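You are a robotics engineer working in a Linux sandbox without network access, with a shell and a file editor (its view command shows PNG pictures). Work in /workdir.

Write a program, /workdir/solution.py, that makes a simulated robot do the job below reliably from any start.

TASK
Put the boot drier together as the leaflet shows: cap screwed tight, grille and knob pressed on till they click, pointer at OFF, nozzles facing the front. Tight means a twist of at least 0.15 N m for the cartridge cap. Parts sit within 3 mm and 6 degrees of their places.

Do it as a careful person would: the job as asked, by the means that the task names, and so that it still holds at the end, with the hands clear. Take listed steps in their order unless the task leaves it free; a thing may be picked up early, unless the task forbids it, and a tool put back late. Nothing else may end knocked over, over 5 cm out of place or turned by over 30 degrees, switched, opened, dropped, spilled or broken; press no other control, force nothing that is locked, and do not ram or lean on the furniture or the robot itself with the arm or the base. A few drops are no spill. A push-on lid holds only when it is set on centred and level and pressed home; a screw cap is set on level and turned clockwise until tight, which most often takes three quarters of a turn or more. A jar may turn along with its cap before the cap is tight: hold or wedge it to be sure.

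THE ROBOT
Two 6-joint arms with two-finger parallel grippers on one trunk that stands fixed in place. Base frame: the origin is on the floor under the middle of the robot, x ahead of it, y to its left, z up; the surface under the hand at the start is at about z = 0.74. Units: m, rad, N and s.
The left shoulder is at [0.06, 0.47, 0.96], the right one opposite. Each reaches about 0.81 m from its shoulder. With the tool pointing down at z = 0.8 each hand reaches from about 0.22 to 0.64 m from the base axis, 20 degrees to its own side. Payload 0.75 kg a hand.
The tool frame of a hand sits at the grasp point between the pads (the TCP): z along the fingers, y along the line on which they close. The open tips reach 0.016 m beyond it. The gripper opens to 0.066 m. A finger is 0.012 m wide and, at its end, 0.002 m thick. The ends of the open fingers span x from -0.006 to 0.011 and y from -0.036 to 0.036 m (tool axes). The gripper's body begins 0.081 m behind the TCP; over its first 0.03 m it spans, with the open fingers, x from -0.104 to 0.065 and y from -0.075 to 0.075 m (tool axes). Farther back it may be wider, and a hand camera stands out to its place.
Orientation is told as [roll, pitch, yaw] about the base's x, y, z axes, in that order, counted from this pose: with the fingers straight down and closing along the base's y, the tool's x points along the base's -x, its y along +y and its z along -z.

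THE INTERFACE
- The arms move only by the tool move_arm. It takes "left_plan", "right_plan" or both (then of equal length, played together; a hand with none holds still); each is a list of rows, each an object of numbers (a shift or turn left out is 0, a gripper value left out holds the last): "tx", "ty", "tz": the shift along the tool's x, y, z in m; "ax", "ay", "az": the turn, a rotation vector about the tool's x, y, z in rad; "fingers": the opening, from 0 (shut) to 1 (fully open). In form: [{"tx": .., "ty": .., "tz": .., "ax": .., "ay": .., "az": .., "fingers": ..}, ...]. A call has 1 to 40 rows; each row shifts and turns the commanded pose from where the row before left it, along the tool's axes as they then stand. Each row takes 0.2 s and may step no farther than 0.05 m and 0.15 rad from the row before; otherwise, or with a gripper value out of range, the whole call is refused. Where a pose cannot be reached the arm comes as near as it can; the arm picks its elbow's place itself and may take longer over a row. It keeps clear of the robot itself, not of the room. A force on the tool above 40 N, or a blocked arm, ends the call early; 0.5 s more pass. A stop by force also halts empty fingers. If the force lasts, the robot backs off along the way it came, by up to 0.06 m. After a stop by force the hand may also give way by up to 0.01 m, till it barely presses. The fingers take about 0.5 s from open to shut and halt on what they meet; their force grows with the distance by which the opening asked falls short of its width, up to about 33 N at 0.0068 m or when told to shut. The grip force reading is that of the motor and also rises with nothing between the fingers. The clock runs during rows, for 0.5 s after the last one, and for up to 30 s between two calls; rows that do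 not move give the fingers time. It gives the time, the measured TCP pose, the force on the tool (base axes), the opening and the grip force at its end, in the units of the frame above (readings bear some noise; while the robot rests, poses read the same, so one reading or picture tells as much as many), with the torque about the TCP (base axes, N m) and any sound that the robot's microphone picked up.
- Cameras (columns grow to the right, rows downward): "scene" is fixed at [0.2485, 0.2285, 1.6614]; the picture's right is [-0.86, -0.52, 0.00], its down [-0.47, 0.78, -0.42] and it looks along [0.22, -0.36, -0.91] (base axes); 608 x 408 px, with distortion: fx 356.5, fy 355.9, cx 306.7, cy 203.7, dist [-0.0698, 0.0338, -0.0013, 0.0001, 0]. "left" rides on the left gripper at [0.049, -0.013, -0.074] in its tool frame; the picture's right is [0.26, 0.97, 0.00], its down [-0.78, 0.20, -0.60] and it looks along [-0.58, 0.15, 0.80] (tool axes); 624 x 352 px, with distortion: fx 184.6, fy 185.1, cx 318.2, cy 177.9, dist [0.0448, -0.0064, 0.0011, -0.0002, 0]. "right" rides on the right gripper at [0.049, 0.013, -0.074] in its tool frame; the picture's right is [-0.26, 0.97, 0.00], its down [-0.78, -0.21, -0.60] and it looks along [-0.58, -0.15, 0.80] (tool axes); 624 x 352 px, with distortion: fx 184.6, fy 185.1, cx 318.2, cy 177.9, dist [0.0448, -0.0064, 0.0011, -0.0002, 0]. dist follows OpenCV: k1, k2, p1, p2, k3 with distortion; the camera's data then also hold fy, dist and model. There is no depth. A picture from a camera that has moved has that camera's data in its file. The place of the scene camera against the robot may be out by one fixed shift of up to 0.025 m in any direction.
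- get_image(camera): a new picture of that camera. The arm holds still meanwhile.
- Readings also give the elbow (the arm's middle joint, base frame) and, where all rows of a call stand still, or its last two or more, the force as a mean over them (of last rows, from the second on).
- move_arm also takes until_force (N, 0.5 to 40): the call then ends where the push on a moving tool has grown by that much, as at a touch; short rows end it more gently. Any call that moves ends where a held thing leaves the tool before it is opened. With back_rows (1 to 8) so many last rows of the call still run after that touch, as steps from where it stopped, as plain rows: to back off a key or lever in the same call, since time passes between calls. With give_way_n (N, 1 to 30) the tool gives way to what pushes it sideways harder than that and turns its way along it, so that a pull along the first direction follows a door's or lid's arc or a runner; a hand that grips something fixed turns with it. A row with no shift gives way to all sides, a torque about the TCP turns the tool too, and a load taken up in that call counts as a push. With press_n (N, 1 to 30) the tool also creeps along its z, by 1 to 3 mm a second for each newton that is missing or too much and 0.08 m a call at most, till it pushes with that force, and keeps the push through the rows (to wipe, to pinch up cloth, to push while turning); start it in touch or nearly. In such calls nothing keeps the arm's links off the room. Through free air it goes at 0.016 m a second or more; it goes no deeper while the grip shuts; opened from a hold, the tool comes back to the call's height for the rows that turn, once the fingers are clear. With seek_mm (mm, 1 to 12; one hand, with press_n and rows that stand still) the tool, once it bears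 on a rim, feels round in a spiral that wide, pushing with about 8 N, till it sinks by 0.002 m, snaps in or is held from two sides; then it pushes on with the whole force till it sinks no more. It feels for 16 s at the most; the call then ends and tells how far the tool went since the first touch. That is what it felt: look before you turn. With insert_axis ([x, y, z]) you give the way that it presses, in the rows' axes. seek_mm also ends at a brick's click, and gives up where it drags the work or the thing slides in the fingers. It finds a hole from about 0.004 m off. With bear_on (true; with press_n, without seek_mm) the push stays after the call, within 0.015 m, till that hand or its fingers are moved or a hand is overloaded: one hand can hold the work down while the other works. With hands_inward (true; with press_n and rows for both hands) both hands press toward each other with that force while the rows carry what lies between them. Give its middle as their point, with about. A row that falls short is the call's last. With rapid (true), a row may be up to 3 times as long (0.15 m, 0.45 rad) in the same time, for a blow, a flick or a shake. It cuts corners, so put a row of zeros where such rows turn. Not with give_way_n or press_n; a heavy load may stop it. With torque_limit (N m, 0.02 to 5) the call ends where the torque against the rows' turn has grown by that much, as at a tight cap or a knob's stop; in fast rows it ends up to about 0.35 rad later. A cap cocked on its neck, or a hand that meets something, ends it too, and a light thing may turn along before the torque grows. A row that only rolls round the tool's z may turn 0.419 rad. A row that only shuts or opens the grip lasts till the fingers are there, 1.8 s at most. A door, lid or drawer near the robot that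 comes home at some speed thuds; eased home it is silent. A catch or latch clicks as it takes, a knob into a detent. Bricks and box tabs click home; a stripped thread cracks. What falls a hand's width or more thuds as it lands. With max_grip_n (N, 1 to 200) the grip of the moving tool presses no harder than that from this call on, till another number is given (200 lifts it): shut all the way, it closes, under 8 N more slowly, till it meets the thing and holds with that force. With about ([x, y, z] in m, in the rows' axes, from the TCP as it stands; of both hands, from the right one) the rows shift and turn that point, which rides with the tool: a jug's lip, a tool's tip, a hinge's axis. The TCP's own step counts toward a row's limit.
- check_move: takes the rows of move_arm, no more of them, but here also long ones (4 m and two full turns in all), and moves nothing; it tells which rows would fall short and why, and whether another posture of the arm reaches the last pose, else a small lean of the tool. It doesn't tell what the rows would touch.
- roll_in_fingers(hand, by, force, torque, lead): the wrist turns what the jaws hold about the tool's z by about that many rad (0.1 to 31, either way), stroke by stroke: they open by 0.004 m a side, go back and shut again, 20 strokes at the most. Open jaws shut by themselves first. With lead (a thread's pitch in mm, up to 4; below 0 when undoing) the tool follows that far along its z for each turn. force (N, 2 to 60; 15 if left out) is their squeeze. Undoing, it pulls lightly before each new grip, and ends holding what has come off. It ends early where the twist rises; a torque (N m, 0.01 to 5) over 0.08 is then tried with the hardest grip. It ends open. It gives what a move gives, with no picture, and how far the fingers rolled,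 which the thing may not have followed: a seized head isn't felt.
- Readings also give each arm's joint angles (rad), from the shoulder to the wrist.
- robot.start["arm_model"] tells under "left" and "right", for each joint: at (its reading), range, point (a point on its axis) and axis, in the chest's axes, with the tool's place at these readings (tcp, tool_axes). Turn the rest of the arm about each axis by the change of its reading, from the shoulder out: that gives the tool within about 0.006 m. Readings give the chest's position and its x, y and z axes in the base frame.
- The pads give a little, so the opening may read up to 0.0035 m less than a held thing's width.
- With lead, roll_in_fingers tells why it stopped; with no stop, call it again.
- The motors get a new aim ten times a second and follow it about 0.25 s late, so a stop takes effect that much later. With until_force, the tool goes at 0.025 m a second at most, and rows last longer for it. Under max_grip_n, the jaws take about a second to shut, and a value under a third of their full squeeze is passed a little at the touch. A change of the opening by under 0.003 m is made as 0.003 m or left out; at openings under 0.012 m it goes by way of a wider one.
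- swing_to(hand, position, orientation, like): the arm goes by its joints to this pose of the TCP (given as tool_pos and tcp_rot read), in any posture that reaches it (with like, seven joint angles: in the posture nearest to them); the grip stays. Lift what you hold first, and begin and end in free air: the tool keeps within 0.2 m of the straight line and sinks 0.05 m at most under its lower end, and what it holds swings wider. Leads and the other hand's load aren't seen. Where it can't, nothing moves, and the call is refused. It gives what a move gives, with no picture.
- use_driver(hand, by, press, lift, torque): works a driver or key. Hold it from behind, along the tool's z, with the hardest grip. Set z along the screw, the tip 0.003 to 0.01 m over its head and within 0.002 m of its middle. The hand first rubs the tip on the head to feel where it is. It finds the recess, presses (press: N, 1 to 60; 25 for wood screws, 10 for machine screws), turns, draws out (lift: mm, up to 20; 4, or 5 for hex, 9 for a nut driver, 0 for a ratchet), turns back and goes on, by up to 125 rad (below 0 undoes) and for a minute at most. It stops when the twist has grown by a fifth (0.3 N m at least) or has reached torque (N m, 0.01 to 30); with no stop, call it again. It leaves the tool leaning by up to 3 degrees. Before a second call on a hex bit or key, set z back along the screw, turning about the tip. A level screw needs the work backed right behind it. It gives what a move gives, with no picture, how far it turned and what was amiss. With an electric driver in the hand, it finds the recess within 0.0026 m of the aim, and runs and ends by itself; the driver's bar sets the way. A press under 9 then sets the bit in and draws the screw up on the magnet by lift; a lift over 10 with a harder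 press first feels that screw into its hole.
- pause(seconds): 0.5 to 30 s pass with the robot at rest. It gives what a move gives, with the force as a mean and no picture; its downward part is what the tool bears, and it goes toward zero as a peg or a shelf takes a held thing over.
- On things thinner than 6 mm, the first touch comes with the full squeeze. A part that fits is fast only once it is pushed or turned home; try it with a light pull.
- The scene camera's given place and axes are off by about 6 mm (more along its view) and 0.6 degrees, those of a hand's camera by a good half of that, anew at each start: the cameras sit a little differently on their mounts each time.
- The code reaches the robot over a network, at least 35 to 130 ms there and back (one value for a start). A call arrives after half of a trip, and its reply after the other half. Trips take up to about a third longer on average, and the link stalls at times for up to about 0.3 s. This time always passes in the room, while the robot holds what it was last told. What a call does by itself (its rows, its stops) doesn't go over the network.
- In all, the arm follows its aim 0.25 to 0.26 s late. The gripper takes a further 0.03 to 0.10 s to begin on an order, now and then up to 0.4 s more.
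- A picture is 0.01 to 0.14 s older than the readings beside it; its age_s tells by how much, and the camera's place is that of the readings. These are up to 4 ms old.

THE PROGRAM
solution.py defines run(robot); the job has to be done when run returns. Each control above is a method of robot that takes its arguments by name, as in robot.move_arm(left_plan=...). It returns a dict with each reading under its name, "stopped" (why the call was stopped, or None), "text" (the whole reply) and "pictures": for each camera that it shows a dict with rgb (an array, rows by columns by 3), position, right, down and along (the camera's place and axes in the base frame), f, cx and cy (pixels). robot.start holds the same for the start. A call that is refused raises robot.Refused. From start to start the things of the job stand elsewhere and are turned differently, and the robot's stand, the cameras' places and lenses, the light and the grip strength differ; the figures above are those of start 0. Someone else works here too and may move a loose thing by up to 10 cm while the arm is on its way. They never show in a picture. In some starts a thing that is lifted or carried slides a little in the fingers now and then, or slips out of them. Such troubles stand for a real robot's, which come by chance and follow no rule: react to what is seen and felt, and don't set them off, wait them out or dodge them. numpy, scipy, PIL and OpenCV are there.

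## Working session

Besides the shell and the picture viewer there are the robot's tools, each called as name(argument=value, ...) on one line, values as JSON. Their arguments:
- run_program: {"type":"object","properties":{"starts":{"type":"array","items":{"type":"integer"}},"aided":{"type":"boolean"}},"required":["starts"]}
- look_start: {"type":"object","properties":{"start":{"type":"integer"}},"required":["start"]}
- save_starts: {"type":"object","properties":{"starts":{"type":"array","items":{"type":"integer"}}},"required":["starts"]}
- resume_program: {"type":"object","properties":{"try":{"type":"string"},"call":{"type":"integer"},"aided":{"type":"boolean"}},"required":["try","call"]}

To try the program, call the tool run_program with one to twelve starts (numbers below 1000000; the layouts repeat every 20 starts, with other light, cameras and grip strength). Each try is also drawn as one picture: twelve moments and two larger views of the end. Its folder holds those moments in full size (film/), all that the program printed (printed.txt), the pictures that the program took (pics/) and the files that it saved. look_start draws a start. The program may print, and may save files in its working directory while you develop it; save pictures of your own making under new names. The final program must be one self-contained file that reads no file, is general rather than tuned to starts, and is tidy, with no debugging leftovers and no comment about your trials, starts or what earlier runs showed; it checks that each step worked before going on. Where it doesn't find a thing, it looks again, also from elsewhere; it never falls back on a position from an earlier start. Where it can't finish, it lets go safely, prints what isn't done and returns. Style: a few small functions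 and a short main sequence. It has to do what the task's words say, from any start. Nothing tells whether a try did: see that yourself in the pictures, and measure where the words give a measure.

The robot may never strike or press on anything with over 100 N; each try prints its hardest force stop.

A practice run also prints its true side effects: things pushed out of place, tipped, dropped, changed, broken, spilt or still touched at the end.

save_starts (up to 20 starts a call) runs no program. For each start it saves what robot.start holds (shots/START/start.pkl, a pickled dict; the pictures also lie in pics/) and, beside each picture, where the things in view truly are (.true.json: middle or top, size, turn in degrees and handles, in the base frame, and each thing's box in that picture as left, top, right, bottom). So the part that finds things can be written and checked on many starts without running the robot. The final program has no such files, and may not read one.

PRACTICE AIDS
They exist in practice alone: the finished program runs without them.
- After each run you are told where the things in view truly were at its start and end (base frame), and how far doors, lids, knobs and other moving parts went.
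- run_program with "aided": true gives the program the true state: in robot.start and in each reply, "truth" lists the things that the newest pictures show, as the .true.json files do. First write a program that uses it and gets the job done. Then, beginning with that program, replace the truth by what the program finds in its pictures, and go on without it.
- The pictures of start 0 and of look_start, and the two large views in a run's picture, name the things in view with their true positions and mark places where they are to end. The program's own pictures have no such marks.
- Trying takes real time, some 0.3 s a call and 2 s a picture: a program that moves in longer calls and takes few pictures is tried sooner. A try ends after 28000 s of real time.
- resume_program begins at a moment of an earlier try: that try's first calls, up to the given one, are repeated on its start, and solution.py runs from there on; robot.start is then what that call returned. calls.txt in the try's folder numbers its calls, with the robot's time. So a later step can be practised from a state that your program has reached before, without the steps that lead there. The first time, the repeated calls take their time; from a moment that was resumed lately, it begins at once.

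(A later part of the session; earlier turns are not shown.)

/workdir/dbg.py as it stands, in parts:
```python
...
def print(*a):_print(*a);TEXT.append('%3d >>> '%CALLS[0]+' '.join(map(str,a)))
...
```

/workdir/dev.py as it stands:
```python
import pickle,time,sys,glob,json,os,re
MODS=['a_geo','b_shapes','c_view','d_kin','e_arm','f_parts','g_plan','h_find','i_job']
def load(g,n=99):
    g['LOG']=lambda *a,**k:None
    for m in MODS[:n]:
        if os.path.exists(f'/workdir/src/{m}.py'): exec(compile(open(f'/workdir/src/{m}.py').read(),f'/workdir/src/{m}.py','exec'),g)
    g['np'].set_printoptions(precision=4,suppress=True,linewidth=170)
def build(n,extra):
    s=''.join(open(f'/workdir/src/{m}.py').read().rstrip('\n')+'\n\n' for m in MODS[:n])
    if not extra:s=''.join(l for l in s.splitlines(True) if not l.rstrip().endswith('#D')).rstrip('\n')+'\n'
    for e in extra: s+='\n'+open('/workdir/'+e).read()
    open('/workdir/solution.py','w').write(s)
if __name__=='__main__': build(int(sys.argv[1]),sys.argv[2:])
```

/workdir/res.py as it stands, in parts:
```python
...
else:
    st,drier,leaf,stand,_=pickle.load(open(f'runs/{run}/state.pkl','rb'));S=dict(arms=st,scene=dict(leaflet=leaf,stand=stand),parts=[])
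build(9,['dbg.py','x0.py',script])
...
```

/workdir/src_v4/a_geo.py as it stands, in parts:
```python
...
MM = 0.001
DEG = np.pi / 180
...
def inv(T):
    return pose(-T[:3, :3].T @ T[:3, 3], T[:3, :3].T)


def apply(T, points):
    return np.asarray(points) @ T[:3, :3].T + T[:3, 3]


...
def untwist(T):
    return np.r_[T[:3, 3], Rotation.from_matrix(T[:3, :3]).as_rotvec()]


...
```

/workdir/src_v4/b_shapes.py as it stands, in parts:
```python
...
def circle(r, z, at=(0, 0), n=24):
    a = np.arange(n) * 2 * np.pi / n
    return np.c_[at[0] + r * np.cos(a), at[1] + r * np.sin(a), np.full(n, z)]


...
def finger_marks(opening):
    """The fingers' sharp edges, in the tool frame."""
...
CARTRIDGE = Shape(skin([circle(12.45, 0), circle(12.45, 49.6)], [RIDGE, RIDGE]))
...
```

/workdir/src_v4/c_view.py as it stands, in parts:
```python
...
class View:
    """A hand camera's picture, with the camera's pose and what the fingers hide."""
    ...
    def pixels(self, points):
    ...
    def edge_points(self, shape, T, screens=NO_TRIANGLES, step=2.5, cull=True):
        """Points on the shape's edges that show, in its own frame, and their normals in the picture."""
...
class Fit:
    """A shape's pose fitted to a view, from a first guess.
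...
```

```bash
cd /workdir && cat src/a_geo.py src/b_shapes.py src/c_view.py src/d_kin.py; cat t28.py lg.py; ls runs | tail -20
```

```text
"""Puts the boot drier together as its leaflet shows.

All places are in the drier's own frame as it stands at the start: x to its right, y to its
back, z up from the bench. Each arm is calibrated against the drier with its hand camera, and
every part is located by fitting a shape to the edges in that camera's pictures.
"""
import contextlib
import itertools

import cv2
import numpy as np
from scipy.optimize import least_squares
from scipy.spatial.transform import Rotation

MM = 0.001
DEG = np.pi / 180
UP = np.array([0.0, 0.0, 1.0])


class Trouble(Exception):
    """A step did not work out."""


# ---------------------------------------------------------------- poses

def rot(axis, angle):
    """Rotation matrix about axis 0, 1 or 2."""
    i, j = (axis + 1) % 3, (axis + 2) % 3
    R = np.eye(3)
    R[i, i] = R[j, j] = np.cos(angle)
    R[j, i] = np.sin(angle)
    R[i, j] = -R[j, i]
    return R


def pose(p=(0, 0, 0), R=np.eye(3)):
    T = np.eye(4)
    T[:3, :3], T[:3, 3] = R, p
    return T


def flat(x, y, yaw=0.0, z=0.0):
    return pose((x, y, z), rot(2, yaw))


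def inv(T):
    return pose(-T[:3, :3].T @ T[:3, 3], T[:3, :3].T)


def apply(T, points):
    return np.asarray(points) @ T[:3, :3].T + T[:3, 3]


def twist(x):
    """Pose from a shift and a rotation vector."""
    return pose(x[:3], Rotation.from_rotvec(x[3:]).as_matrix())


def untwist(T):
    return np.r_[T[:3, 3], Rotation.from_matrix(T[:3, :3]).as_rotvec()]


def raised(T, height):
    return pose(UP * height) @ T


def yaw_of(T):
    return np.arctan2(T[1, 0], T[0, 0])


def lattice(*axes):
    return np.stack(np.meshgrid(*axes, indexing="ij"), -1).reshape(-1, len(axes))


def span(reach, step):
    n = int(round(reach / step))
    return np.arange(-n, n + 1) * step


def norm(v):
    return np.linalg.norm(v, axis=-1)


# ---------------------------------------------------------------- shapes (drawn in mm)

NEVER, OUTLINE, RIDGE, VALLEY = range(4)  # when an edge shows in a picture
TOP = 60 * MM  # height of the drier's deck


def oblong(w, d, z, r=0, at=(0, 0)):
    """Ring of points round a rectangle with corners of radius r."""
    points = []
    for k, (sx, sy) in enumerate([(1, 1), (-1, 1), (-1, -1), (1, -1)]):
        for a in (k + np.linspace(0, 1, 4 if r else 1)) * np.pi / 2:
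            points.append((at[0] + sx * (w / 2 - r) + r * np.cos(a),
                           at[1] + sy * (d / 2 - r) + r * np.sin(a), z))
    return np.array(points)


def circle(r, z, at=(0, 0), n=24):
    a = np.arange(n) * 2 * np.pi / n
    return np.c_[at[0] + r * np.cos(a), at[1] + r * np.sin(a), np.full(n, z)]


def slanted(w, r, back, front):
    """Oblong ring whose back and front sides lie at the given (y, z)."""
    along = np.subtract(back, front)
    ring = oblong(w, norm(along), 0, r)
    return np.c_[ring[:, 0], np.add(back, front) / 2 + ring[:, 1:2] * along / norm(along)]


def skin(rings, kinds, closed=True):
    """Edges and triangles of the surface through the rings; kinds tells how each ring shows."""
    here = np.array(rings, float) * MM
    nxt = np.roll(here, -1, 1)
    face = np.cross(nxt[1:] - here[:-1], here[1:] - nxt[:-1])
    face /= norm(face)[..., None] + 1e-15
    m, n = here.shape[:2]
    edges, triangles = [], []
    for i, j in itertools.product(range(m), range(n)):
        edges.append((here[i, j], nxt[i, j], face[max(i - 1, 0), j], face[min(i, m - 2), j], kinds[i]))
        if i < m - 1:
            a, b = face[i, j - 1], face[i, j]
            kind = OUTLINE if a @ b > 0.6 else VALLEY if a @ (nxt[i, j] - here[i, j]) > 0 else RIDGE
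            edges.append((here[i, j], here[i + 1, j], a, b, kind))
            triangles += [(here[i, j], nxt[i, j], nxt[i + 1, j]), (here[i, j], nxt[i + 1, j], here[i + 1, j])]
    if closed:
        triangles += [(r[0], r[j], r[j + 1]) for r in (here[0], here[-1]) for j in range(1, n - 1)]
    return edges, triangles


def mark(points, closed=True):
    """A line that shows on a surface."""
    p = np.array(points, float) * MM
    return [(p[j], p[(j + 1) % len(p)], UP, UP, RIDGE) for j in range(len(p) - (not closed))], []


class Shape:
    def __init__(self, *pieces):
        edges = [e for piece in pieces for e in piece[0] if e[4] != NEVER]
        self.a, self.b, self.face_a, self.face_b, self.kind = map(np.array, zip(*edges))
        self.triangles = np.array([t for piece in pieces for t in piece[1]]).reshape(-1, 3, 3)

    def piece(self, T):
        """The shape at T, as a piece of a larger one."""
        turn = T[:3, :3].T
        edges = zip(apply(T, self.a), apply(T, self.b), self.face_a @ turn, self.face_b @ turn, self.kind)
        return list(edges), list(apply(T, self.triangles))

    def samples(self, count):
        """Points spread evenly over the surface."""
        a, b, c = self.triangles.transpose(1, 0, 2)
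        area, steps = np.cumsum(norm(np.cross(b - a, c - a))), np.arange(count)
        k = np.searchsorted(area, (steps + 0.5) / count * area[-1])
        u, v = np.sqrt((steps * 0.618 + 0.3) % 1)[:, None], ((steps * 0.414 + 0.2) % 1)[:, None]
        return (1 - u) * a[k] + u * (v * b[k] + (1 - v) * c[k])


def pit(w, d, depth, at, floor=VALLEY):
    return skin([oblong(w, d, 60, at=at), oblong(w, d, 60 - depth, at=at)], [RIDGE, floor], False)


def brace_ring(x):
    inner, outer = (44, 29.9), (53.7, 39.6)
    return skin([oblong(*outer, 0, 4, (x, 0)), oblong(*outer, 13.5, 4, (x, 0)),
                 oblong(*inner, 13.5, 0.1, (x, 0)), oblong(*inner, 0, 0.1, (x, 0))], [RIDGE] * 4, False)


def finger_marks(opening):
    """The fingers' sharp edges, in the tool frame."""
    def on(side, x, z, thick=0.0):
        return x, side * (opening / MM / 2 + 0.24 + 0.0963 * (16 - z) + thick), z
    lines = [[(-26.05, -50), (-2.5, 16.65), (7.01, 16.65)], [(-17.85, -55), (1.23, -1.29), (9.0, -40)],
             [(7.01, 16.65, 3.08), (16.83, -30, 17.33)]]
    return Shape(*[mark([on(s, *p) for p in line], False) for s in (1, -1) for line in lines])


def finger_hulls(opening):
    """Triangles round both fingers with a little margin, in the tool frame."""
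    cuts = [(18, -3.7, 8, -0.8, 4), (-30, -20, 18, 3.7, 23), (-42, -24, 29, 4.8, 33), (-68, -29, 35, 7, 40)]
    half = opening / MM / 2
    return Shape(*[skin([oblong(x1 - x0, y1 - y0, z, at=((x0 + x1) / 2, s * (half + (y0 + y1) / 2)))
                         for z, x0, x1, y0, y1 in cuts], [RIDGE] * 4) for s in (1, -1)]).triangles


NECK, SHAFT = (-97, -40), (97.2, -44)
BASE = Shape(
    skin([oblong(270, 160, 5, 12), oblong(270, 160, 60, 12)], [NEVER, RIDGE], False),
    pit(51.3, 37.2, 26, (80, 40.1), NEVER), pit(51.3, 37.2, 26, (-80, 40.1), NEVER),
    pit(57.2, 43.2, 9.5, (0, 40.1)), pit(101.8, 51.8, 6.2, (0, -40)),
    skin([circle(16, 60, NECK), circle(16, 69.8, NECK), circle(13, 69.8, NECK)], [NEVER, RIDGE, RIDGE], False),
    skin([circle(2.9, 60, SHAFT, 12), circle(2.9, 70, SHAFT, 12)], [NEVER, RIDGE]))
FILTER = Shape(skin([oblong(55.8, 42, 0), oblong(55.8, 42, 16.3)], [RIDGE, RIDGE]),
               skin([oblong(50.6, 35.8, 16.3), oblong(50.6, 35.8, 19.9)], [NEVER, RIDGE]))
GRILLE = Shape(skin([oblong(65.2, 51.1, 0, 3.2), oblong(65.2, 51.1, 15, 3.2)], [RIDGE, RIDGE]),
               *[mark(oblong(3.3, 33.9, 15, at=(7.02 * k, 0))) for k in range(-3, 4)])
CARTRIDGE = Shape(skin([circle(12.45, 0), circle(12.45, 49.6)], [RIDGE, RIDGE]))
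CAP = Shape(skin([circle(20.9, 0), circle(20.9, 26.9)], [RIDGE, RIDGE]))
CATCHER = Shape(skin([oblong(100, 49.8, 0, 3.4), oblong(100, 49.8, 17.3, 3.4), oblong(94.9, 44.7, 17.3, 2),
                      oblong(94.9, 44.7, 3, 2)], [RIDGE, RIDGE, RIDGE, VALLEY]))
KNOB = Shape(skin([circle(r, z, n=36) for r, z in ((16.85, 0), (16.85, 3.3), (14.7, 3.8), (15, 19.2))],
                  [RIDGE, OUTLINE, NEVER, RIDGE]), mark([(3.9, -0.3, 21), (0, 14.8, 21), (-3.9, -0.3, 21)]),
             skin([oblong(2.2, 1.6, z, at=(0, 15.5)) for z in (3.5, 19.6)], [NEVER, RIDGE]))
DUCT = Shape(skin([oblong(49.9, 35.8, 0, 3.2), oblong(49.9, 35.8, 125.2, 3.2)], [RIDGE, RIDGE]),
             skin([oblong(41.6, 27.5, 125.2), oblong(41.6, 27.5, 159.2), oblong(36.6, 22.7, 159.2)],
                  [VALLEY, RIDGE, RIDGE]))
BRACE = Shape(brace_ring(80), brace_ring(-80), skin([oblong(110, 21.5, 0), oblong(110, 21.5, 13.5)], [RIDGE, RIDGE]))
NOZZLE = Shape(skin([oblong(49.5, 34.8, 0, 2), oblong(49.5, 34.8, 22, 2)], [RIDGE, NEVER]),
               skin([slanted(49.5, 7, (17.4, 22), (-17.4, 22)), slanted(47.1, 7, (16.2, 36), (-17.3, 28)),
                     slanted(45.3, 7, (10.5, 50), (-17, 34)), slanted(43.8, 7, (1, 61.2), (-18.5, 40)),
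                     slanted(42.1, 7, (-15.2, 69.3), (-22.6, 47.1))], [NEVER] + [OUTLINE] * 3 + [RIDGE]),
               mark(slanted(37.7, 5.5, (-15.6, 66.8), (-22.1, 49.7))))
SLOPE = np.array([[1, 0, 0], [0, np.sin(20 * DEG), np.cos(20 * DEG)]])  # the leaflet leans back
LEAFLET = Shape(mark([(-211, 0), (211, 0), (211, 304), (-211, 304)] @ SLOPE),
                *[mark([(x, 8), (x, 276)] @ SLOPE, False) for x in (-100.5, 0, 100.5)],
                *[mark([(-201, s), (201, s)] @ SLOPE, False) for s in (101, 190, 276)])

# ---------------------------------------------------------------- seeing

NO_TRIANGLES = np.zeros((0, 3, 3))
GREY, GREEN, ORANGE = range(3)


def in_batches(function, rows, size):
    """The function of the rows, worked out a few rows at a time."""
    return np.concatenate([function(batch) for batch in np.array_split(rows, len(rows) // size + 1)])


def hidden(eye, points, triangles):
    """Which points lie behind any of the triangles, seen from the eye."""
    a, b, c = (triangles[:, k] - eye for k in range(3))
    volume = np.einsum("ij,ij->i", a, np.cross(b, c))
    sides = [(np.cross(p, q) * np.sign(volume)[:, None]).T for p, q in ((a, b), (b, c), (c, a))]

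    def blocked(rays):
        u, v, w = (rays @ side for side in sides)
        total = u + v + w
        within = np.minimum(np.minimum(u, v), w) > 1e-5 * total
        return (within & (np.abs(volume) < total * (1 - 1.2 * MM / norm(rays))[:, None])).any(1)
    return in_batches(blocked, points - eye, 50000 // (len(triangles) + 1) + 1)


def trust(contrast):
    return np.clip((contrast - 0.04) / 0.2, 0, 1)


class View:
    """A hand camera's picture, with the camera's pose and what the fingers hide."""

    def __init__(self, picture, camera, fingers=NO_TRIANGLES, wood=(0, 0)):
        self.picture, self.camera, self.fingers, self.wood = picture, camera, fingers, wood
        self.image = cv2.GaussianBlur(np.sqrt(np.asarray(picture["rgb"], np.float32) + 8), (0, 0), 0.6)
        self.size = np.array(self.image.shape[1::-1])
        self.focal = np.array([picture["f"], picture.get("fy", picture["f"])])
        self.centre = np.array([picture["cx"], picture["cy"]])
        self.distortion = np.array(picture.get("dist", np.zeros(5)), float)
        self.maps = {}

    def pixels(self, points):
        p = apply(inv(self.camera), points)
        xy = p[..., :2] / np.maximum(p[..., 2:], 1e-4)
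        x, y = xy[..., 0], xy[..., 1]
        k1, k2, p1, p2, k3 = self.distortion
        r2 = np.minimum(x * x + y * y, 4.5)
        gain = 1 + r2 * (k1 + r2 * (k2 + r2 * k3))
        return np.stack([x * gain + 2 * p1 * x * y + p2 * (r2 + 2 * x * x),
                         y * gain + 2 * p2 * x * y + p1 * (r2 + 2 * y * y)], -1) * self.focal + self.centre

    def sees(self, points, screens=NO_TRIANGLES):
        """Which points are in the picture and behind neither a finger nor a screen."""
        uv = self.pixels(points)
        seen = (uv > 3).all(-1) & (uv < self.size - 4).all(-1)
        screens = np.concatenate([screens, apply(self.camera, self.fingers)])
        seen[seen] = ~hidden(self.camera[:3, 3], points[seen], screens)
        return seen

    def lookup(self, image, points, layer=None):
        """The image's values where the points fall; its border stands for all outside."""
        uv = np.clip(np.rint(self.pixels(points)), 0, self.size - 1).astype(int)
        return image[uv[..., 1], uv[..., 0]] if layer is None else image[layer, uv[..., 1], uv[..., 0]]

    def shows(self, triangles):
        """Map that is 1 where the picture shows any of the triangles (given in the camera's frame)."""
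        w, h = self.size // 4
        uv = (lattice(np.arange(h), np.arange(w))[:, None, ::-1] + 0.5) * 4
        lens = np.array([[self.focal[0], 0, self.centre[0]], [0, self.focal[1], self.centre[1]], [0, 0, 1]])
        rays = np.c_[cv2.undistortPoints(uv, lens, self.distortion)[:, 0], np.ones(w * h)]
        covered = hidden(np.zeros(3), rays, triangles).reshape(h, w).astype(np.float32)
        return cv2.resize(covered, tuple(map(int, self.size)), interpolation=cv2.INTER_NEAREST)

    def clear(self):
        """Map that is 1 where the picture shows the room, and 0 on the fingers and its border."""
        if "clear" not in self.maps:
            self.maps["clear"] = np.pad(1 - self.shows(self.fingers)[1:-1, 1:-1], 1)
        return self.maps["clear"]

    def hue(self):
        """Maps of red against green and of green against blue, counted from the bench's wood."""
        return -np.diff(np.log(self.image), axis=2) * 2 - self.wood

    def colour_maps(self):
        """How much each pixel looks grey, green and orange, from -1 to 1."""
        if "colours" not in self.maps:
            a, b = self.hue().transpose(2, 0, 1)
            likeness = [np.minimum(-b - 0.11, 0.1 - a) / 0.06, np.minimum(-a - 0.3, b + 0.05) / 0.1, (a - 0.22) / 0.08]
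            self.maps["colours"] = (np.clip(likeness, -1, 1) * self.clear()).astype(np.float32).transpose(1, 2, 0)
        return self.maps["colours"]

    def edge_maps(self, blur):
        """For eight directions, how much each pixel looks like an edge that runs that way."""
        if blur not in self.maps:
            gx, gy = (cv2.Sobel(self.image, cv2.CV_32F, k, 1 - k) / 8 for k in (1, 0))
            xx, xy, yy = (gx * gx).mean(2), (gx * gy).mean(2), (gy * gy).mean(2)
            strength, angle = trust(np.sqrt(xx + yy)) * self.clear(), np.arctan2(2 * xy, xx - yy) / 2
            layers = [(strength * np.cos(angle - k * np.pi / 8) ** 8).astype(np.float32) for k in range(8)]
            self.maps[blur] = np.array([(cv2.GaussianBlur(m, (0, 0), blur) - cv2.GaussianBlur(m, (0, 0), 10)) * self.clear()
                                        for m in layers], np.float16)
        return self.maps[blur]

    def edge_points(self, shape, T, screens=NO_TRIANGLES, step=2.5, cull=True):
        """Points on the shape's edges that show, in its own frame, and their normals in the picture."""
        to_eye = apply(inv(T), self.camera[:3, 3]) - (shape.a + shape.b) / 2
        one, other = ((face * to_eye).sum(1) > 0 for face in (shape.face_a, shape.face_b))
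        shows = np.where(shape.kind == VALLEY, one & other, (shape.kind == RIDGE) | (one != other))
        a, along = shape.a[shows], (shape.b - shape.a)[shows]
        count = np.minimum(norm(self.pixels(apply(T, a + along)) - self.pixels(apply(T, a))), 400) / step
        ends = np.r_[0, np.cumsum(count)]
        marks = np.arange(0.5, ends[-1])
        k = np.searchsorted(ends, marks) - 1
        points, along = a[k] + along[k] * ((marks - ends[k]) / count[k])[:, None], along[k]
        placed, own = apply(T, points), apply(T, shape.triangles)
        keep = (self.sees(placed, np.concatenate([screens, own])) if cull
                else ~hidden(self.camera[:3, 3], placed, own))
        points, along = points[keep], along[keep]
        tangent = self.pixels(apply(T, points + 1e-3 * along)) - self.pixels(apply(T, points))
        return points, tangent[:, ::-1] * [-1, 1] / (norm(tangent)[:, None] + 1e-12)

    def edges_near(self, uv, normal, reach):
        """Distance along each normal to the likeliest edge within reach, and that edge's weight."""
        s = np.arange(-reach - 1, reach + 1.01, 0.5)
        profile = 0
        for aside in (-1.2, 0, 1.2):
            at = uv[:, None] + normal[:, None] * s[:, None] + aside * (normal[:, None, ::-1] * [1, -1])
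            profile += cv2.remap(self.image, at.astype(np.float32), None, cv2.INTER_CUBIC,
                                 borderMode=cv2.BORDER_REPLICATE) / 3
        slope = np.sqrt(((profile[:, 2:] - profile[:, :-2]) ** 2).mean(2))
        left, mid, right, s = slope[:, :-2], slope[:, 1:-1], slope[:, 2:], s[2:-2]
        merit = ((mid >= left) & (mid > right)) * np.sqrt(mid) * np.exp(-0.5 * (s / (0.7 * reach)) ** 2)
        best, found = (np.arange(len(uv)), merit.argmax(1)), merit.max(1) > 0
        nudge = 0.25 * (left - right)[best] / np.minimum((left - 2 * mid + right)[best], -1e-9)
        return (s[best[1]] + nudge) * found, trust(mid[best]) * found


class Fit:
    """A shape's pose fitted to a view, from a first guess.

    slack is how far the pose may plausibly lie from the expected one: three shifts and three
    turns along the axes of the frame pivot (given in the shape's frame).
    """

    def __init__(self, view, shape, guess, slack, screens=NO_TRIANGLES, reaches=(4, 3, 2, 2),
                 pivot=np.eye(4), expected=None):
        home = (guess if expected is None else expected) @ pivot
        frame, prior = guess @ pivot, 1 / np.square(slack)
        self.pose, self.score, self.count, self.weight = guess, 0.0, 0, np.zeros((6, 6))
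        for reach in reaches:
            points, normal = view.edge_points(shape, frame @ inv(pivot), screens)
            if len(points) < 12:
                return
            points = apply(inv(pivot), points)
            uv = view.pixels(apply(frame, points))
            distance, weight = view.edges_near(uv, normal, reach)
            moved = [view.pixels(apply(frame @ twist(x), points)) for x in np.eye(6) * 1e-5]
            slopes = ((moved - uv) * normal).sum(2).T / 1e-5
            off, step = untwist(inv(home) @ frame), np.zeros(6)
            for _ in range(5):
                w = weight / (1 + ((distance - slopes @ step) / (0.3 * reach)) ** 2) ** 2
                information = slopes.T @ (w[:, None] * slopes)
                step = np.linalg.solve(information + np.diag(prior), slopes.T @ (w * distance) - prior * off)
            frame = frame @ twist(step)
        self.pose, self.count, self.weight = frame @ inv(pivot), len(points), information
        self.score = float((weight * np.exp(-0.5 * ((distance - slopes @ step) / 0.6) ** 2)).mean())


def likely_poses(views, shape, guesses, shifts, screens=NO_TRIANGLES, keep=4, blur=1.5, cull=True):
    """The guesses, each shifted in every given way, that best match the pictures' edges."""
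    ranked = []
    for T in guesses:
        merit = np.zeros(len(shifts))
        for view in views:
            points, normal = view.edge_points(shape, T, screens, 4, cull)
            way = np.rint(np.arctan2(normal[:, 1], normal[:, 0]) * 8 / np.pi).astype(int) % 8
            maps, placed = view.edge_maps(blur), apply(T, points)
            merit += in_batches(lambda some: view.lookup(maps, placed + some[:, None], way).sum(1, float), shifts, 100)
        for _ in range(2):
            shift = shifts[merit.argmax()]
            ranked.append((merit.max(), pose(shift) @ T))
            merit[norm(shifts - shift) < 3.5 * MM] = -np.inf
    return [T for _, T in sorted(ranked, key=lambda r: -r[0])[:keep]]


def best_fit(view, shape, guesses, slack, screens=NO_TRIANGLES, **options):
    fits = [Fit(view, shape, T, slack, screens, **options) for T in guesses]
    return max(fits, key=lambda fit: fit.score * fit.count ** 0.5)


# ---------------------------------------------------------------- an arm's joints

LIMITS = np.array([[-3.05, -1.81, 0.04, -3.05, 0.0, -3.05], [3.05, 1.22, 3.1, 3.05, 2.19, 3.05]])
UPPER, CRANK, FORE, HAND = 0.30584, 0.1958, 0.3, 0.1998  # link lengths; the upper arm is cranked
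FLANGE = rot(1, np.pi / 2)


def forward(q):
    """Pose of the tool in the shoulder's frame."""
    fore = rot(2, q[0]) @ rot(1, q[1] + q[2] - np.pi / 2)
    R = fore @ rot(0, q[3]) @ rot(1, q[4]) @ rot(0, q[5]) @ FLANGE
    return pose(elbow_at(q) + FORE * fore[:, 0] + HAND * R[:, 2], R)


def elbow_at(q):
    return UPPER * (rot(2, q[0]) @ rot(1, q[1] + CRANK))[:, 2]


def inverse(T):
    """Joint angles for a tool pose in the shoulder's frame; the arm is straight if it is too far."""
    wrist = T[:3, 3] - HAND * T[:3, 2]
    bend = np.arccos(np.clip((wrist @ wrist - UPPER ** 2 - FORE ** 2) / (2 * UPPER * FORE), -1, 1))
    waist = np.arctan2(wrist[1], wrist[0])
    upper = np.arctan2(norm(wrist[:2]), wrist[2]) - np.arctan2(FORE * np.sin(bend), UPPER + FORE * np.cos(bend))
    R = (rot(2, waist) @ rot(1, upper + bend - np.pi / 2)).T @ T[:3, :3] @ FLANGE.T
    return np.array([waist, upper - CRANK, bend + CRANK, np.arctan2(R[1, 0], -R[2, 0]),
                     np.arccos(np.clip(R[0, 0], -1, 1)), np.arctan2(R[0, 1], R[0, 2])])


def rows_through(poses):
    """Rows for move_arm that lead from the first of the poses through the others."""
    return [dict(zip(("tx", "ty", "tz", "ax", "ay", "az"), untwist(inv(a) @ b).tolist()))
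            for a, b in zip(poses, poses[1:])]


def between(qa, qb, step, turn):
    """Joint angles on the way from qa to qb, the tool moving about step and turn at most each time."""
    poses = [forward(q) for q in np.linspace(qa, qb, 5)]
    moves = np.array([untwist(inv(a) @ b) for a, b in zip(poses, poses[1:])])
    count = 4 * max(norm(moves[:, :3]).max() / step, norm(moves[:, 3:]).max() / turn)
    return list(np.linspace(qa, qb, int(count) + 2)[1:])
from dev import *
load(globals(),9)
out=[]
for a in sys.argv[1:]:
    run,k=a.split(':');P=pickle.load(open(f'runs/{run}/log.pkl','rb'));im=np.asarray(P[int(k)]['pic']['rgb']).copy();cv2.putText(im,a,(4,16),0,0.5,(255,255,0));out.append(im)
if len(out)%2:out.append(out[0]*0)
cv2.imwrite('v/a.png',np.vstack([np.hstack(out[i:i+2]) for i in range(0,len(out),2)])[...,::-1])
import sys,re
# lg.py RUN name [regex to hide]
L=open(f'/workdir/runs/{sys.argv[1]}/log.txt').read().split('\n');on=False;hide=sys.argv[3] if len(sys.argv)>3 else r' (at|sight|settle) '
for l in L:
    if re.match(r' *\d+ \w.* (left|right) angle',l):on=re.search(sys.argv[2],l[:20])
    if on and not re.search(hide,l):print(re.sub(r' +',' ',l).replace('[ ','[').replace(' ]',']').replace('; the commanded pose is now the measured one',';M').replace('(the readings are from after the stop)','')[:210])
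028_start142
028_start143
028_start146
028_start147
028_start155
028_start158
029_start144
029_start145
029_start148
029_start149
029_start150
029_start151
029_start153
029_start161
030_start152
030_start154
030_start156
030_start157
030_start159
030_start160
```

```bash
cd /workdir && python3 lg.py 030_start159 cartridge 'zzz' | head -70; cat runs/030_start159/printed.txt
```

```text
 88 cartridge left angle 45 w 25 h 44 aside 0 ahead 0 lean 28 open 41 cost 2.1 to [-97. -40. 30. 45.]
 90 arrive [-0.7 -1.4 -1.]
 91 sight 0.87 66 [-0.9 -1.8 0.2 -0. -0. 0.] #15
 92 at 52 [1.5 0.8 8.4]
 93 sight 0.87 73 [-0.4 -0.4 0.1 -0. -0. 0.] #16
 94 at 34 [0.5 0.7 -0.1]
 95 sight 0.86 75 [-0.1 0.2 0.3 -0. 0. -0.] #17
 96 at 16 [-1.9 -0.1 0.1]
 97 sight 0.91 79 [-0.1 0.3 0.2 -0. -0. -0.] #18
 98 settle [0.5 1.2 3.2]
 99 settle [-0.2 1.6 2.3]
100 settle [-1.2 2. 2.3]
101 settle [-1.4 1.8 2.2]
102 at 0 [-1.4 2.2 1.7]
103 shut 0.0 of 25.0
104 >>> Trying again: the fingers missed the cartridge
107 arrive [0.9 4.6 2.]
110 arrive [-1.7 -1.4 0.1]
112 find cartridge 0.56 [-36.3 119.7 -0. -0. -0. 11.4 1.] [55 53 0 0] #19
112 cartridge left angle 30 w 25 h 44 aside 0 ahead 0 lean 28 open 33 cost 3.1 to [-97. -40. 30. 60.]
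114 arrive [0.7 -0.1 4.]
115 sight 0.88 82 [-4.1 0.5 -0.2 0.1 -0.1 -0.] #20
116 at 52 [2.1 0.4 0.3]
117 sight 0.85 90 [0.2 0.2 0. 0. -0.1 0.] #21
118 at 34 [-0.1 0. 0.3]
119 sight 0.84 99 [-0.1 0. 0.3 0. -0. -0.] #22
120 at 16 [-0.9 -0.7 -0.8]
121 sight 0.84 100 [0.2 -0.1 0.5 -0. -0.1 0.] #23
122 settle [0.1 0.2 0.6]
122 at 0 [0.1 0.1 0.6]
123 shut 0.0 of 25.0
124 >>> Trying again: the fingers missed the cartridge
127 arrive [-0. 1.6 3.]
130 arrive [-1.2 -2.8 -1.4]
132 find cartridge 0.54 [10.7 99.7 11.9 26.2 -112.2 -113.2 0.] [41 53 0 0] #24
132 >>> Stopped: there is no way to get the cartridge to its place

Trying again: the fingers missed the cartridge
Trying again: the fingers missed the cartridge
Stopped: there is no way to get the cartridge to its place
calls 132 real 320 s cpu 48 MB 299
Not done: cartridge, cap, drip catcher, knob, air duct, air duct, brace, shoe nozzle, shoe nozzle
```

```bash
cd /workdir && python3 t28.py 030_start159:17 030_start159:18 030_start159:22 030_start159:23 030_start159:19 030_start159:24; ls runs/030_start159 runs/030_start159/film; cat runs/030_start159/calls.txt | sed -n 95,125p | cut -c1-200
```

```text
runs/030_start159:
calls.txt
film
film.png
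log.pkl
log.txt
pics
printed.txt
snap.pkl
solution.py
state.pkl
views.pkl

runs/030_start159/film:
00_0s.png
01_20s.png
02_34s.png
03_53s.png
04_79s.png
05_96s.png
06_109s.png
07_139s.png
08_165s.png
09_195s.png
10_218s.png
11_252s.png
95 180.9 s get_image
96 182.6 s move_arm
97 182.8 s get_image
98 184.9 s move_arm
99 186.9 s move_arm
100 188.9 s move_arm
101 190.9 s move_arm
102 192.9 s move_arm
103 194.1 s move_arm
104 195.3 s move_arm
105 196.3 s move_arm
106 198.7 s move_arm
107 201.9 s move_arm
108 203.2 s move_arm
109 203.2 s get_image
110 205.3 s move_arm
111 206.2 s move_arm
112 206.3 s get_image
113 213.2 s move_arm
114 216.5 s move_arm
115 216.6 s get_image
116 218.3 s move_arm
117 218.4 s get_image
118 220.2 s move_arm
119 220.3 s get_image
120 222.2 s move_arm
121 222.3 s get_image
122 224.1 s move_arm
123 225.3 s move_arm
124 226.5 s move_arm
125 227.7 s move_arm
```

View /workdir/v/a.png

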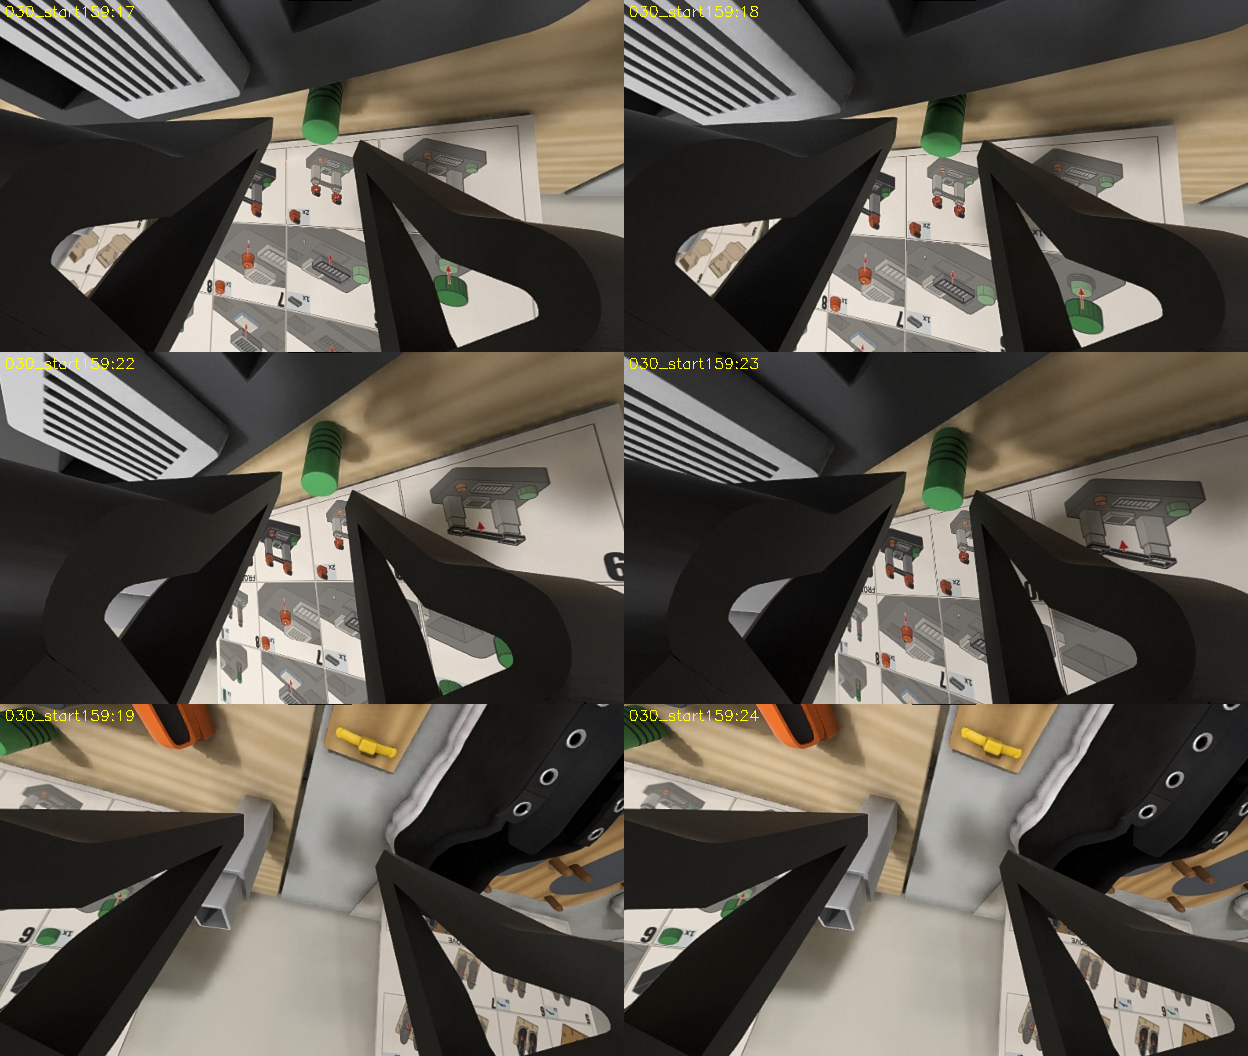

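```bash
cd /workdir && cat > t46.py <<'E'
from dev import *
load(globals(),9)
run=sys.argv[1]
P=pickle.load(open(f'runs/{run}/log.pkl','rb'));st,dr,lf,stand,_=pickle.load(open(f'runs/{run}/state.pkl','rb'))
def fm(T):x=untwist(T);return np.r_[x[:3]*1000,x[3:]/DEG].round(1)
eye=st[0]['eye'];print('eye',fm(eye),fm(st[1]['eye']))
out=[]
for k,op in ((15,41),(18,41),(20,33),(23,33)):
    p=P[k];v=View(p['pic'],p['cam'],p['fingers'])
    f=Fit(v,CARTRIDGE,p['T'],[0.01,0.01,0.01,0.005,0.005,1e-3])
    tool=p['cam']@inv(eye)
    print(k,'free z',f.score,fm(f.pose),'logged',fm(p['T']),'pinch in tool',apply(inv(tool)@f.pose,[0,0,0.0459])*1000)
    v0=View(p['pic'],np.eye(4))
    for o in (op-2,op-1,op,op+1):
        m=finger_marks(o*MM);g=Fit(v0,m,inv(eye),[4*MM]*3+[0.3*DEG]*3,pivot=eye)
        print('   fingers',o,'%.2f'%g.score,fm(eye@g.pose))
    im=cv2.resize(np.asarray(p['pic']['rgb']),None,fx=4,fy=4,interpolation=cv2.INTER_CUBIC)
    im=(255*(im/255)**0.6).astype(np.uint8)
    for vv,sh,T in ((v,CARTRIDGE,f.pose),(v0,finger_marks(op*MM),inv(eye))):
        pts,_=vv.edge_points(sh,T)
        for u in vv.pixels(apply(T,pts)):cv2.circle(im,tuple(np.rint(u*4+1.5).astype(int)),1,(255,255,0),-1)
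    out.append(im[200:800,950:1650])
cv2.imwrite('v/a.png',np.vstack([np.hstack(out[i:i+2]) for i in range(0,len(out),2)])[...,::-1])
E
python3 t46.py 030_start159; python3 lg.py 030_start159 'filter|grille' 'arrive|settle' | head -50
```

```text
eye [ 48.9 -13.1 -75.7 -31.1 -24.   72.6] [ 48.4  13.3 -71.8 -25.6 -33.1 101.1]
15 free z 0.7390099586574554 [-42.  117.9   0.3  -0.   -0.1  12.4] logged [-42.  118.    0.2   0.   -0.   12.4] pinch in tool [ 1.388  -0.8603 81.6107]
   fingers 39 0.19 [ 0.2  0.2  0.3 -0.  -0.1 -0.1]
   fingers 40 0.18 [ 0.   0.2 -0.4  0.  -0.  -0. ]
   fingers 41 0.28 [ 1.3  0.1 -4.1  0.2 -0.1 -0.1]
   fingers 42 0.26 [ 0.9 -0.1 -3.7  0.2 -0.1 -0.1]
18 free z 0.6638874991806123 [-42.6 117.8   0.9  -0.1  -0.1  12.4] logged [-42.5 117.9   0.8  -0.1  -0.1  12.4] pinch in tool [ 0.962  -1.2372 29.3488]
   fingers 39 0.17 [-0.5  0.4  2.  -0.  -0.   0. ]
   fingers 40 0.28 [ 1.4  0.7 -2.9  0.2 -0.1 -0.1]
   fingers 41 0.27 [ 1.5  0.1 -3.7  0.2 -0.2 -0.1]
   fingers 42 0.27 [ 0.6  0.2 -1.9  0.2 -0.1 -0.1]
20 free z 0.8856829396473165 [-40.2 119.6  -0.6   0.1  -0.1  11.4] logged [-40.4 119.4  -0.3   0.   -0.1  11.4] pinch in tool [ 8.107   2.5782 85.2745]
   fingers 31 0.22 [-0.4 -0.1  2.3  0.  -0.  -0.1]
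   fingers 32 0.32 [ 1.8 -0.2 -3.4  0.2 -0.1 -0.1]
   fingers 33 0.32 [ 0.9 -0.2 -1.6  0.2 -0.1 -0.1]
   fingers 34 0.32 [-0.3  0.   0.4  0.3 -0.1 -0.1]
23 free z 0.8460290734086618 [-40.1 119.6   0.6   0.1  -0.4  11.4] logged [-40.1 119.6   0.6   0.1  -0.3  11.4] pinch in tool [ 0.1643 -0.1627 28.3832]
   fingers 31 0.30 [ 1.8  0.3 -3.5  0.2 -0.1 -0.1]
   fingers 32 0.31 [ 1.8 -0.2 -3.1  0.2 -0.1 -0.1]
   fingers 33 0.33 [ 0.7  0.  -0.5  0.3 -0.1 -0. ]
   fingers 34 0.32 [-0.6  0.3  1.7  0.3 -0.1 -0. ]
 32 filter right angle 180 w 42 h 14 aside -6 ahead 0 lean 28 open 58 cost 1.1 to [0. 40.1 50. 0.]
 35 sight 0.81 176 [0. 1.8 -1.2 0. 0.1 0.1] #0
 36 at 52 [-1.7 1.1 1.4]
 37 sight 0.81 190 [-0.5 0.4 -0.2 0. 0.1 0.1] #1
 38 at 34 [1.7 -0.9 -1.2]
 39 sight 0.78 201 [0. -0.1 -0.2 0.1 0.2 -0.2] #2
 40 at 16 [-0.7 1.5 0.5]
 41 sight 0.73 232 [-0.1 0.1 0.1 0. 0.2 -0.] #3
 43 at 0 [-1.4 -1.4 -0.4]
 44 shut 40.8 of 42.0
 47 held 0.65 240 [0.4 -0. 0.1 0.2 -0.6 -0.2] slid 0.68 241 [-0.5 -0. 1.2 0.3 0.9 -0.1] #4
 47 drier 0.71 539 [-0. 1.2 0.6 -0.2 -0.2 0.]
 49 held 0.66 241 [-0.1 0.1 0.1 -0. -0. -0.2] slid 0.71 253 [-3.4 -0.2 3.8 0.1 4.5 0.1] #5
 49 drier 0.67 554 [-0. 1.2 0.2 -0.2 -0.3 0.1]
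 55 dip [-1.3 2.4 2.5] [-6.0, -5.6, 3.0]
 56 [move_arm] the right tool went since the first touch: [-0.003, -0.003, -0.0066] / stopped in row 3 (right hand): it sank and bears again, or is held from two sides;M
 56 seek [-0.9 -0.3 -7.5]
 57 lower 1.6 [-11.0, -8.3, 5.6]
 60 drier 0.77 683 [0.2 0.6 0.2 -0.1 -0.3 0.2]
 60 after 0.76 145 [0.7 0.3 0. 0.1 0.5 -0.2] other 0.77 145 [1.2 0.3 0.3 0.2 0.7 -0.2] #6
 60 grille left angle 0 w 51 h 8 aside -8 ahead 0 lean 28 open 66 cost 1.4 to [0. 40.1 60.3 0.]
 64 sight 0.94 375 [-3.4 0.1 -0.1 0. 0. 0.2] #7
 65 at 52 [-0.3 -1.1 -1.]
 66 sight 0.94 400 [-0. 0.2 0.2 0. -0. -0.1] #8
 67 at 34 [1.4 1.1 -0.2]
 68 sight 0.95 450 [-0.1 -0.2 0.3 0. 0.1 0.] #9
 69 at 16 [-0.3 0.7 1.2]
 70 sight 0.93 493 [-0. -0.1 0. -0. 0.1 -0.1] #10
 71 at 0 [1.3 0.6 1.1]
 72 shut 50.2 of 51.0
 75 held 0.54 533 [0.9 -1. -1.2 0. -0.8 -0.2] slid 0.51 493 [6.3 0.1 -6.5 0.4 5.5 -0.2] #11
 75 drier 0.59 524 [-2.7 0.7 0.3 -0.3 -0.1 -0.2]
 77 held 0.59 543 [0.2 -0. -0.1 0.1 -0.1 0.2] slid 0.67 501 [7.5 -0.1 -5. -0.2 -3. -0.3] !SLID #12
 77 drier 0.58 554 [-2.4 0.8 0.1 0.1 -0.5 -0.4]
 81 dip [-0.9 -0.3 -4.9] [-13.8, 12.1, 2.6]
 82 held 0.67 503 [-0.2 0.2 0.2 -0.1 -0.2 -0.2] slid 0.94 533 [-5.6 -3.5 6.5 0. 3.3 -0.1] !SLID #13
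 82 drier 0.71 538 [-1.8 1. 0.5 -0.5 -0. -0.1]
 82 askew -0.3 [-7.7 -3.9 10.9 0.5 3.1 -0.4]
 83 press 14 [-16.9 45.2 83.7] [5.4, -1.5, 14.1] False
 84 [move_arm] heard: snap
 84 press 22 [-13.1 46.2 82.4] [2.8, 1.3, 25.6] True
 88 drier 0.72 557 [-2.1 0.7 0.9 0. -0.1 -0.1]
 88 after 0.95 372 [0.2 -0. 0. 0. 0.1 -0.5] other 0.95 373 [0.3 0. 0. 0. 0.1 -0.5] #14
```

View /workdir/v/a.png

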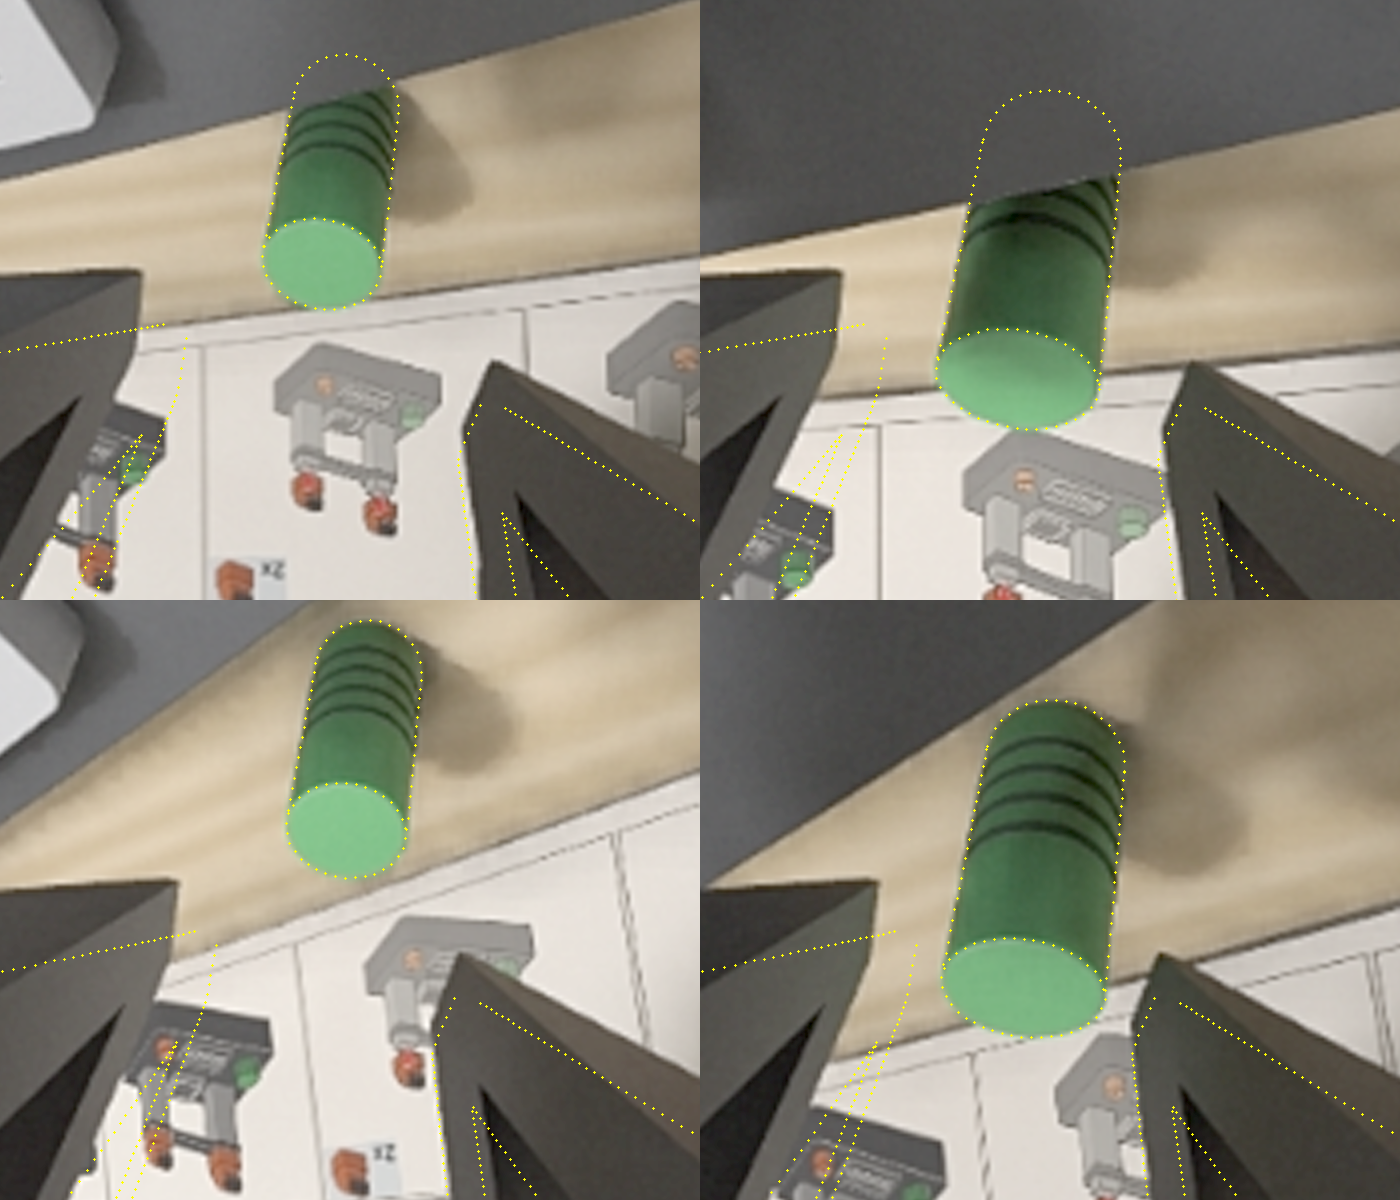

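```bash
cd /workdir && ls runs/030_start159/pics | head -30; ls shots | tr '\n' ' '; cat runs/030_start159/pics/000_left.json; ls runs | wc -l
```

```text
000_left.json
000_left.png
000_right.json
000_right.png
000_scene.json
000_scene.png
005_left.json
005_left.png
008_left.json
008_left.png
010_left.json
010_left.png
013_left.json
013_left.png
015_left.json
015_left.png
018_left.json
018_left.png
020_left.json
020_left.png
024_right.json
024_right.png
027_right.json
027_right.png
029_right.json
029_right.png
032_right.json
032_right.png
034_right.json
034_right.png
0 1 10 11 12 13 14 15 16 17 18 19 2 3 4 5 6 7 8 9 {"position": [0.2247, 0.0833, 1.1565], "right": [-0.2539, 0.9671, 0.0119], "down": [0.78, 0.1975, 0.5938], "along": [0.5719, 0.1599, -0.8046], "f": 184.6, "cx": 318.2, "cy": 177.9, "fy": 185.1, "dist": [0.0448, -0.0064, 0.0011, -0.0002, 0], "model": "radial", "age_s": 0.109}101
```

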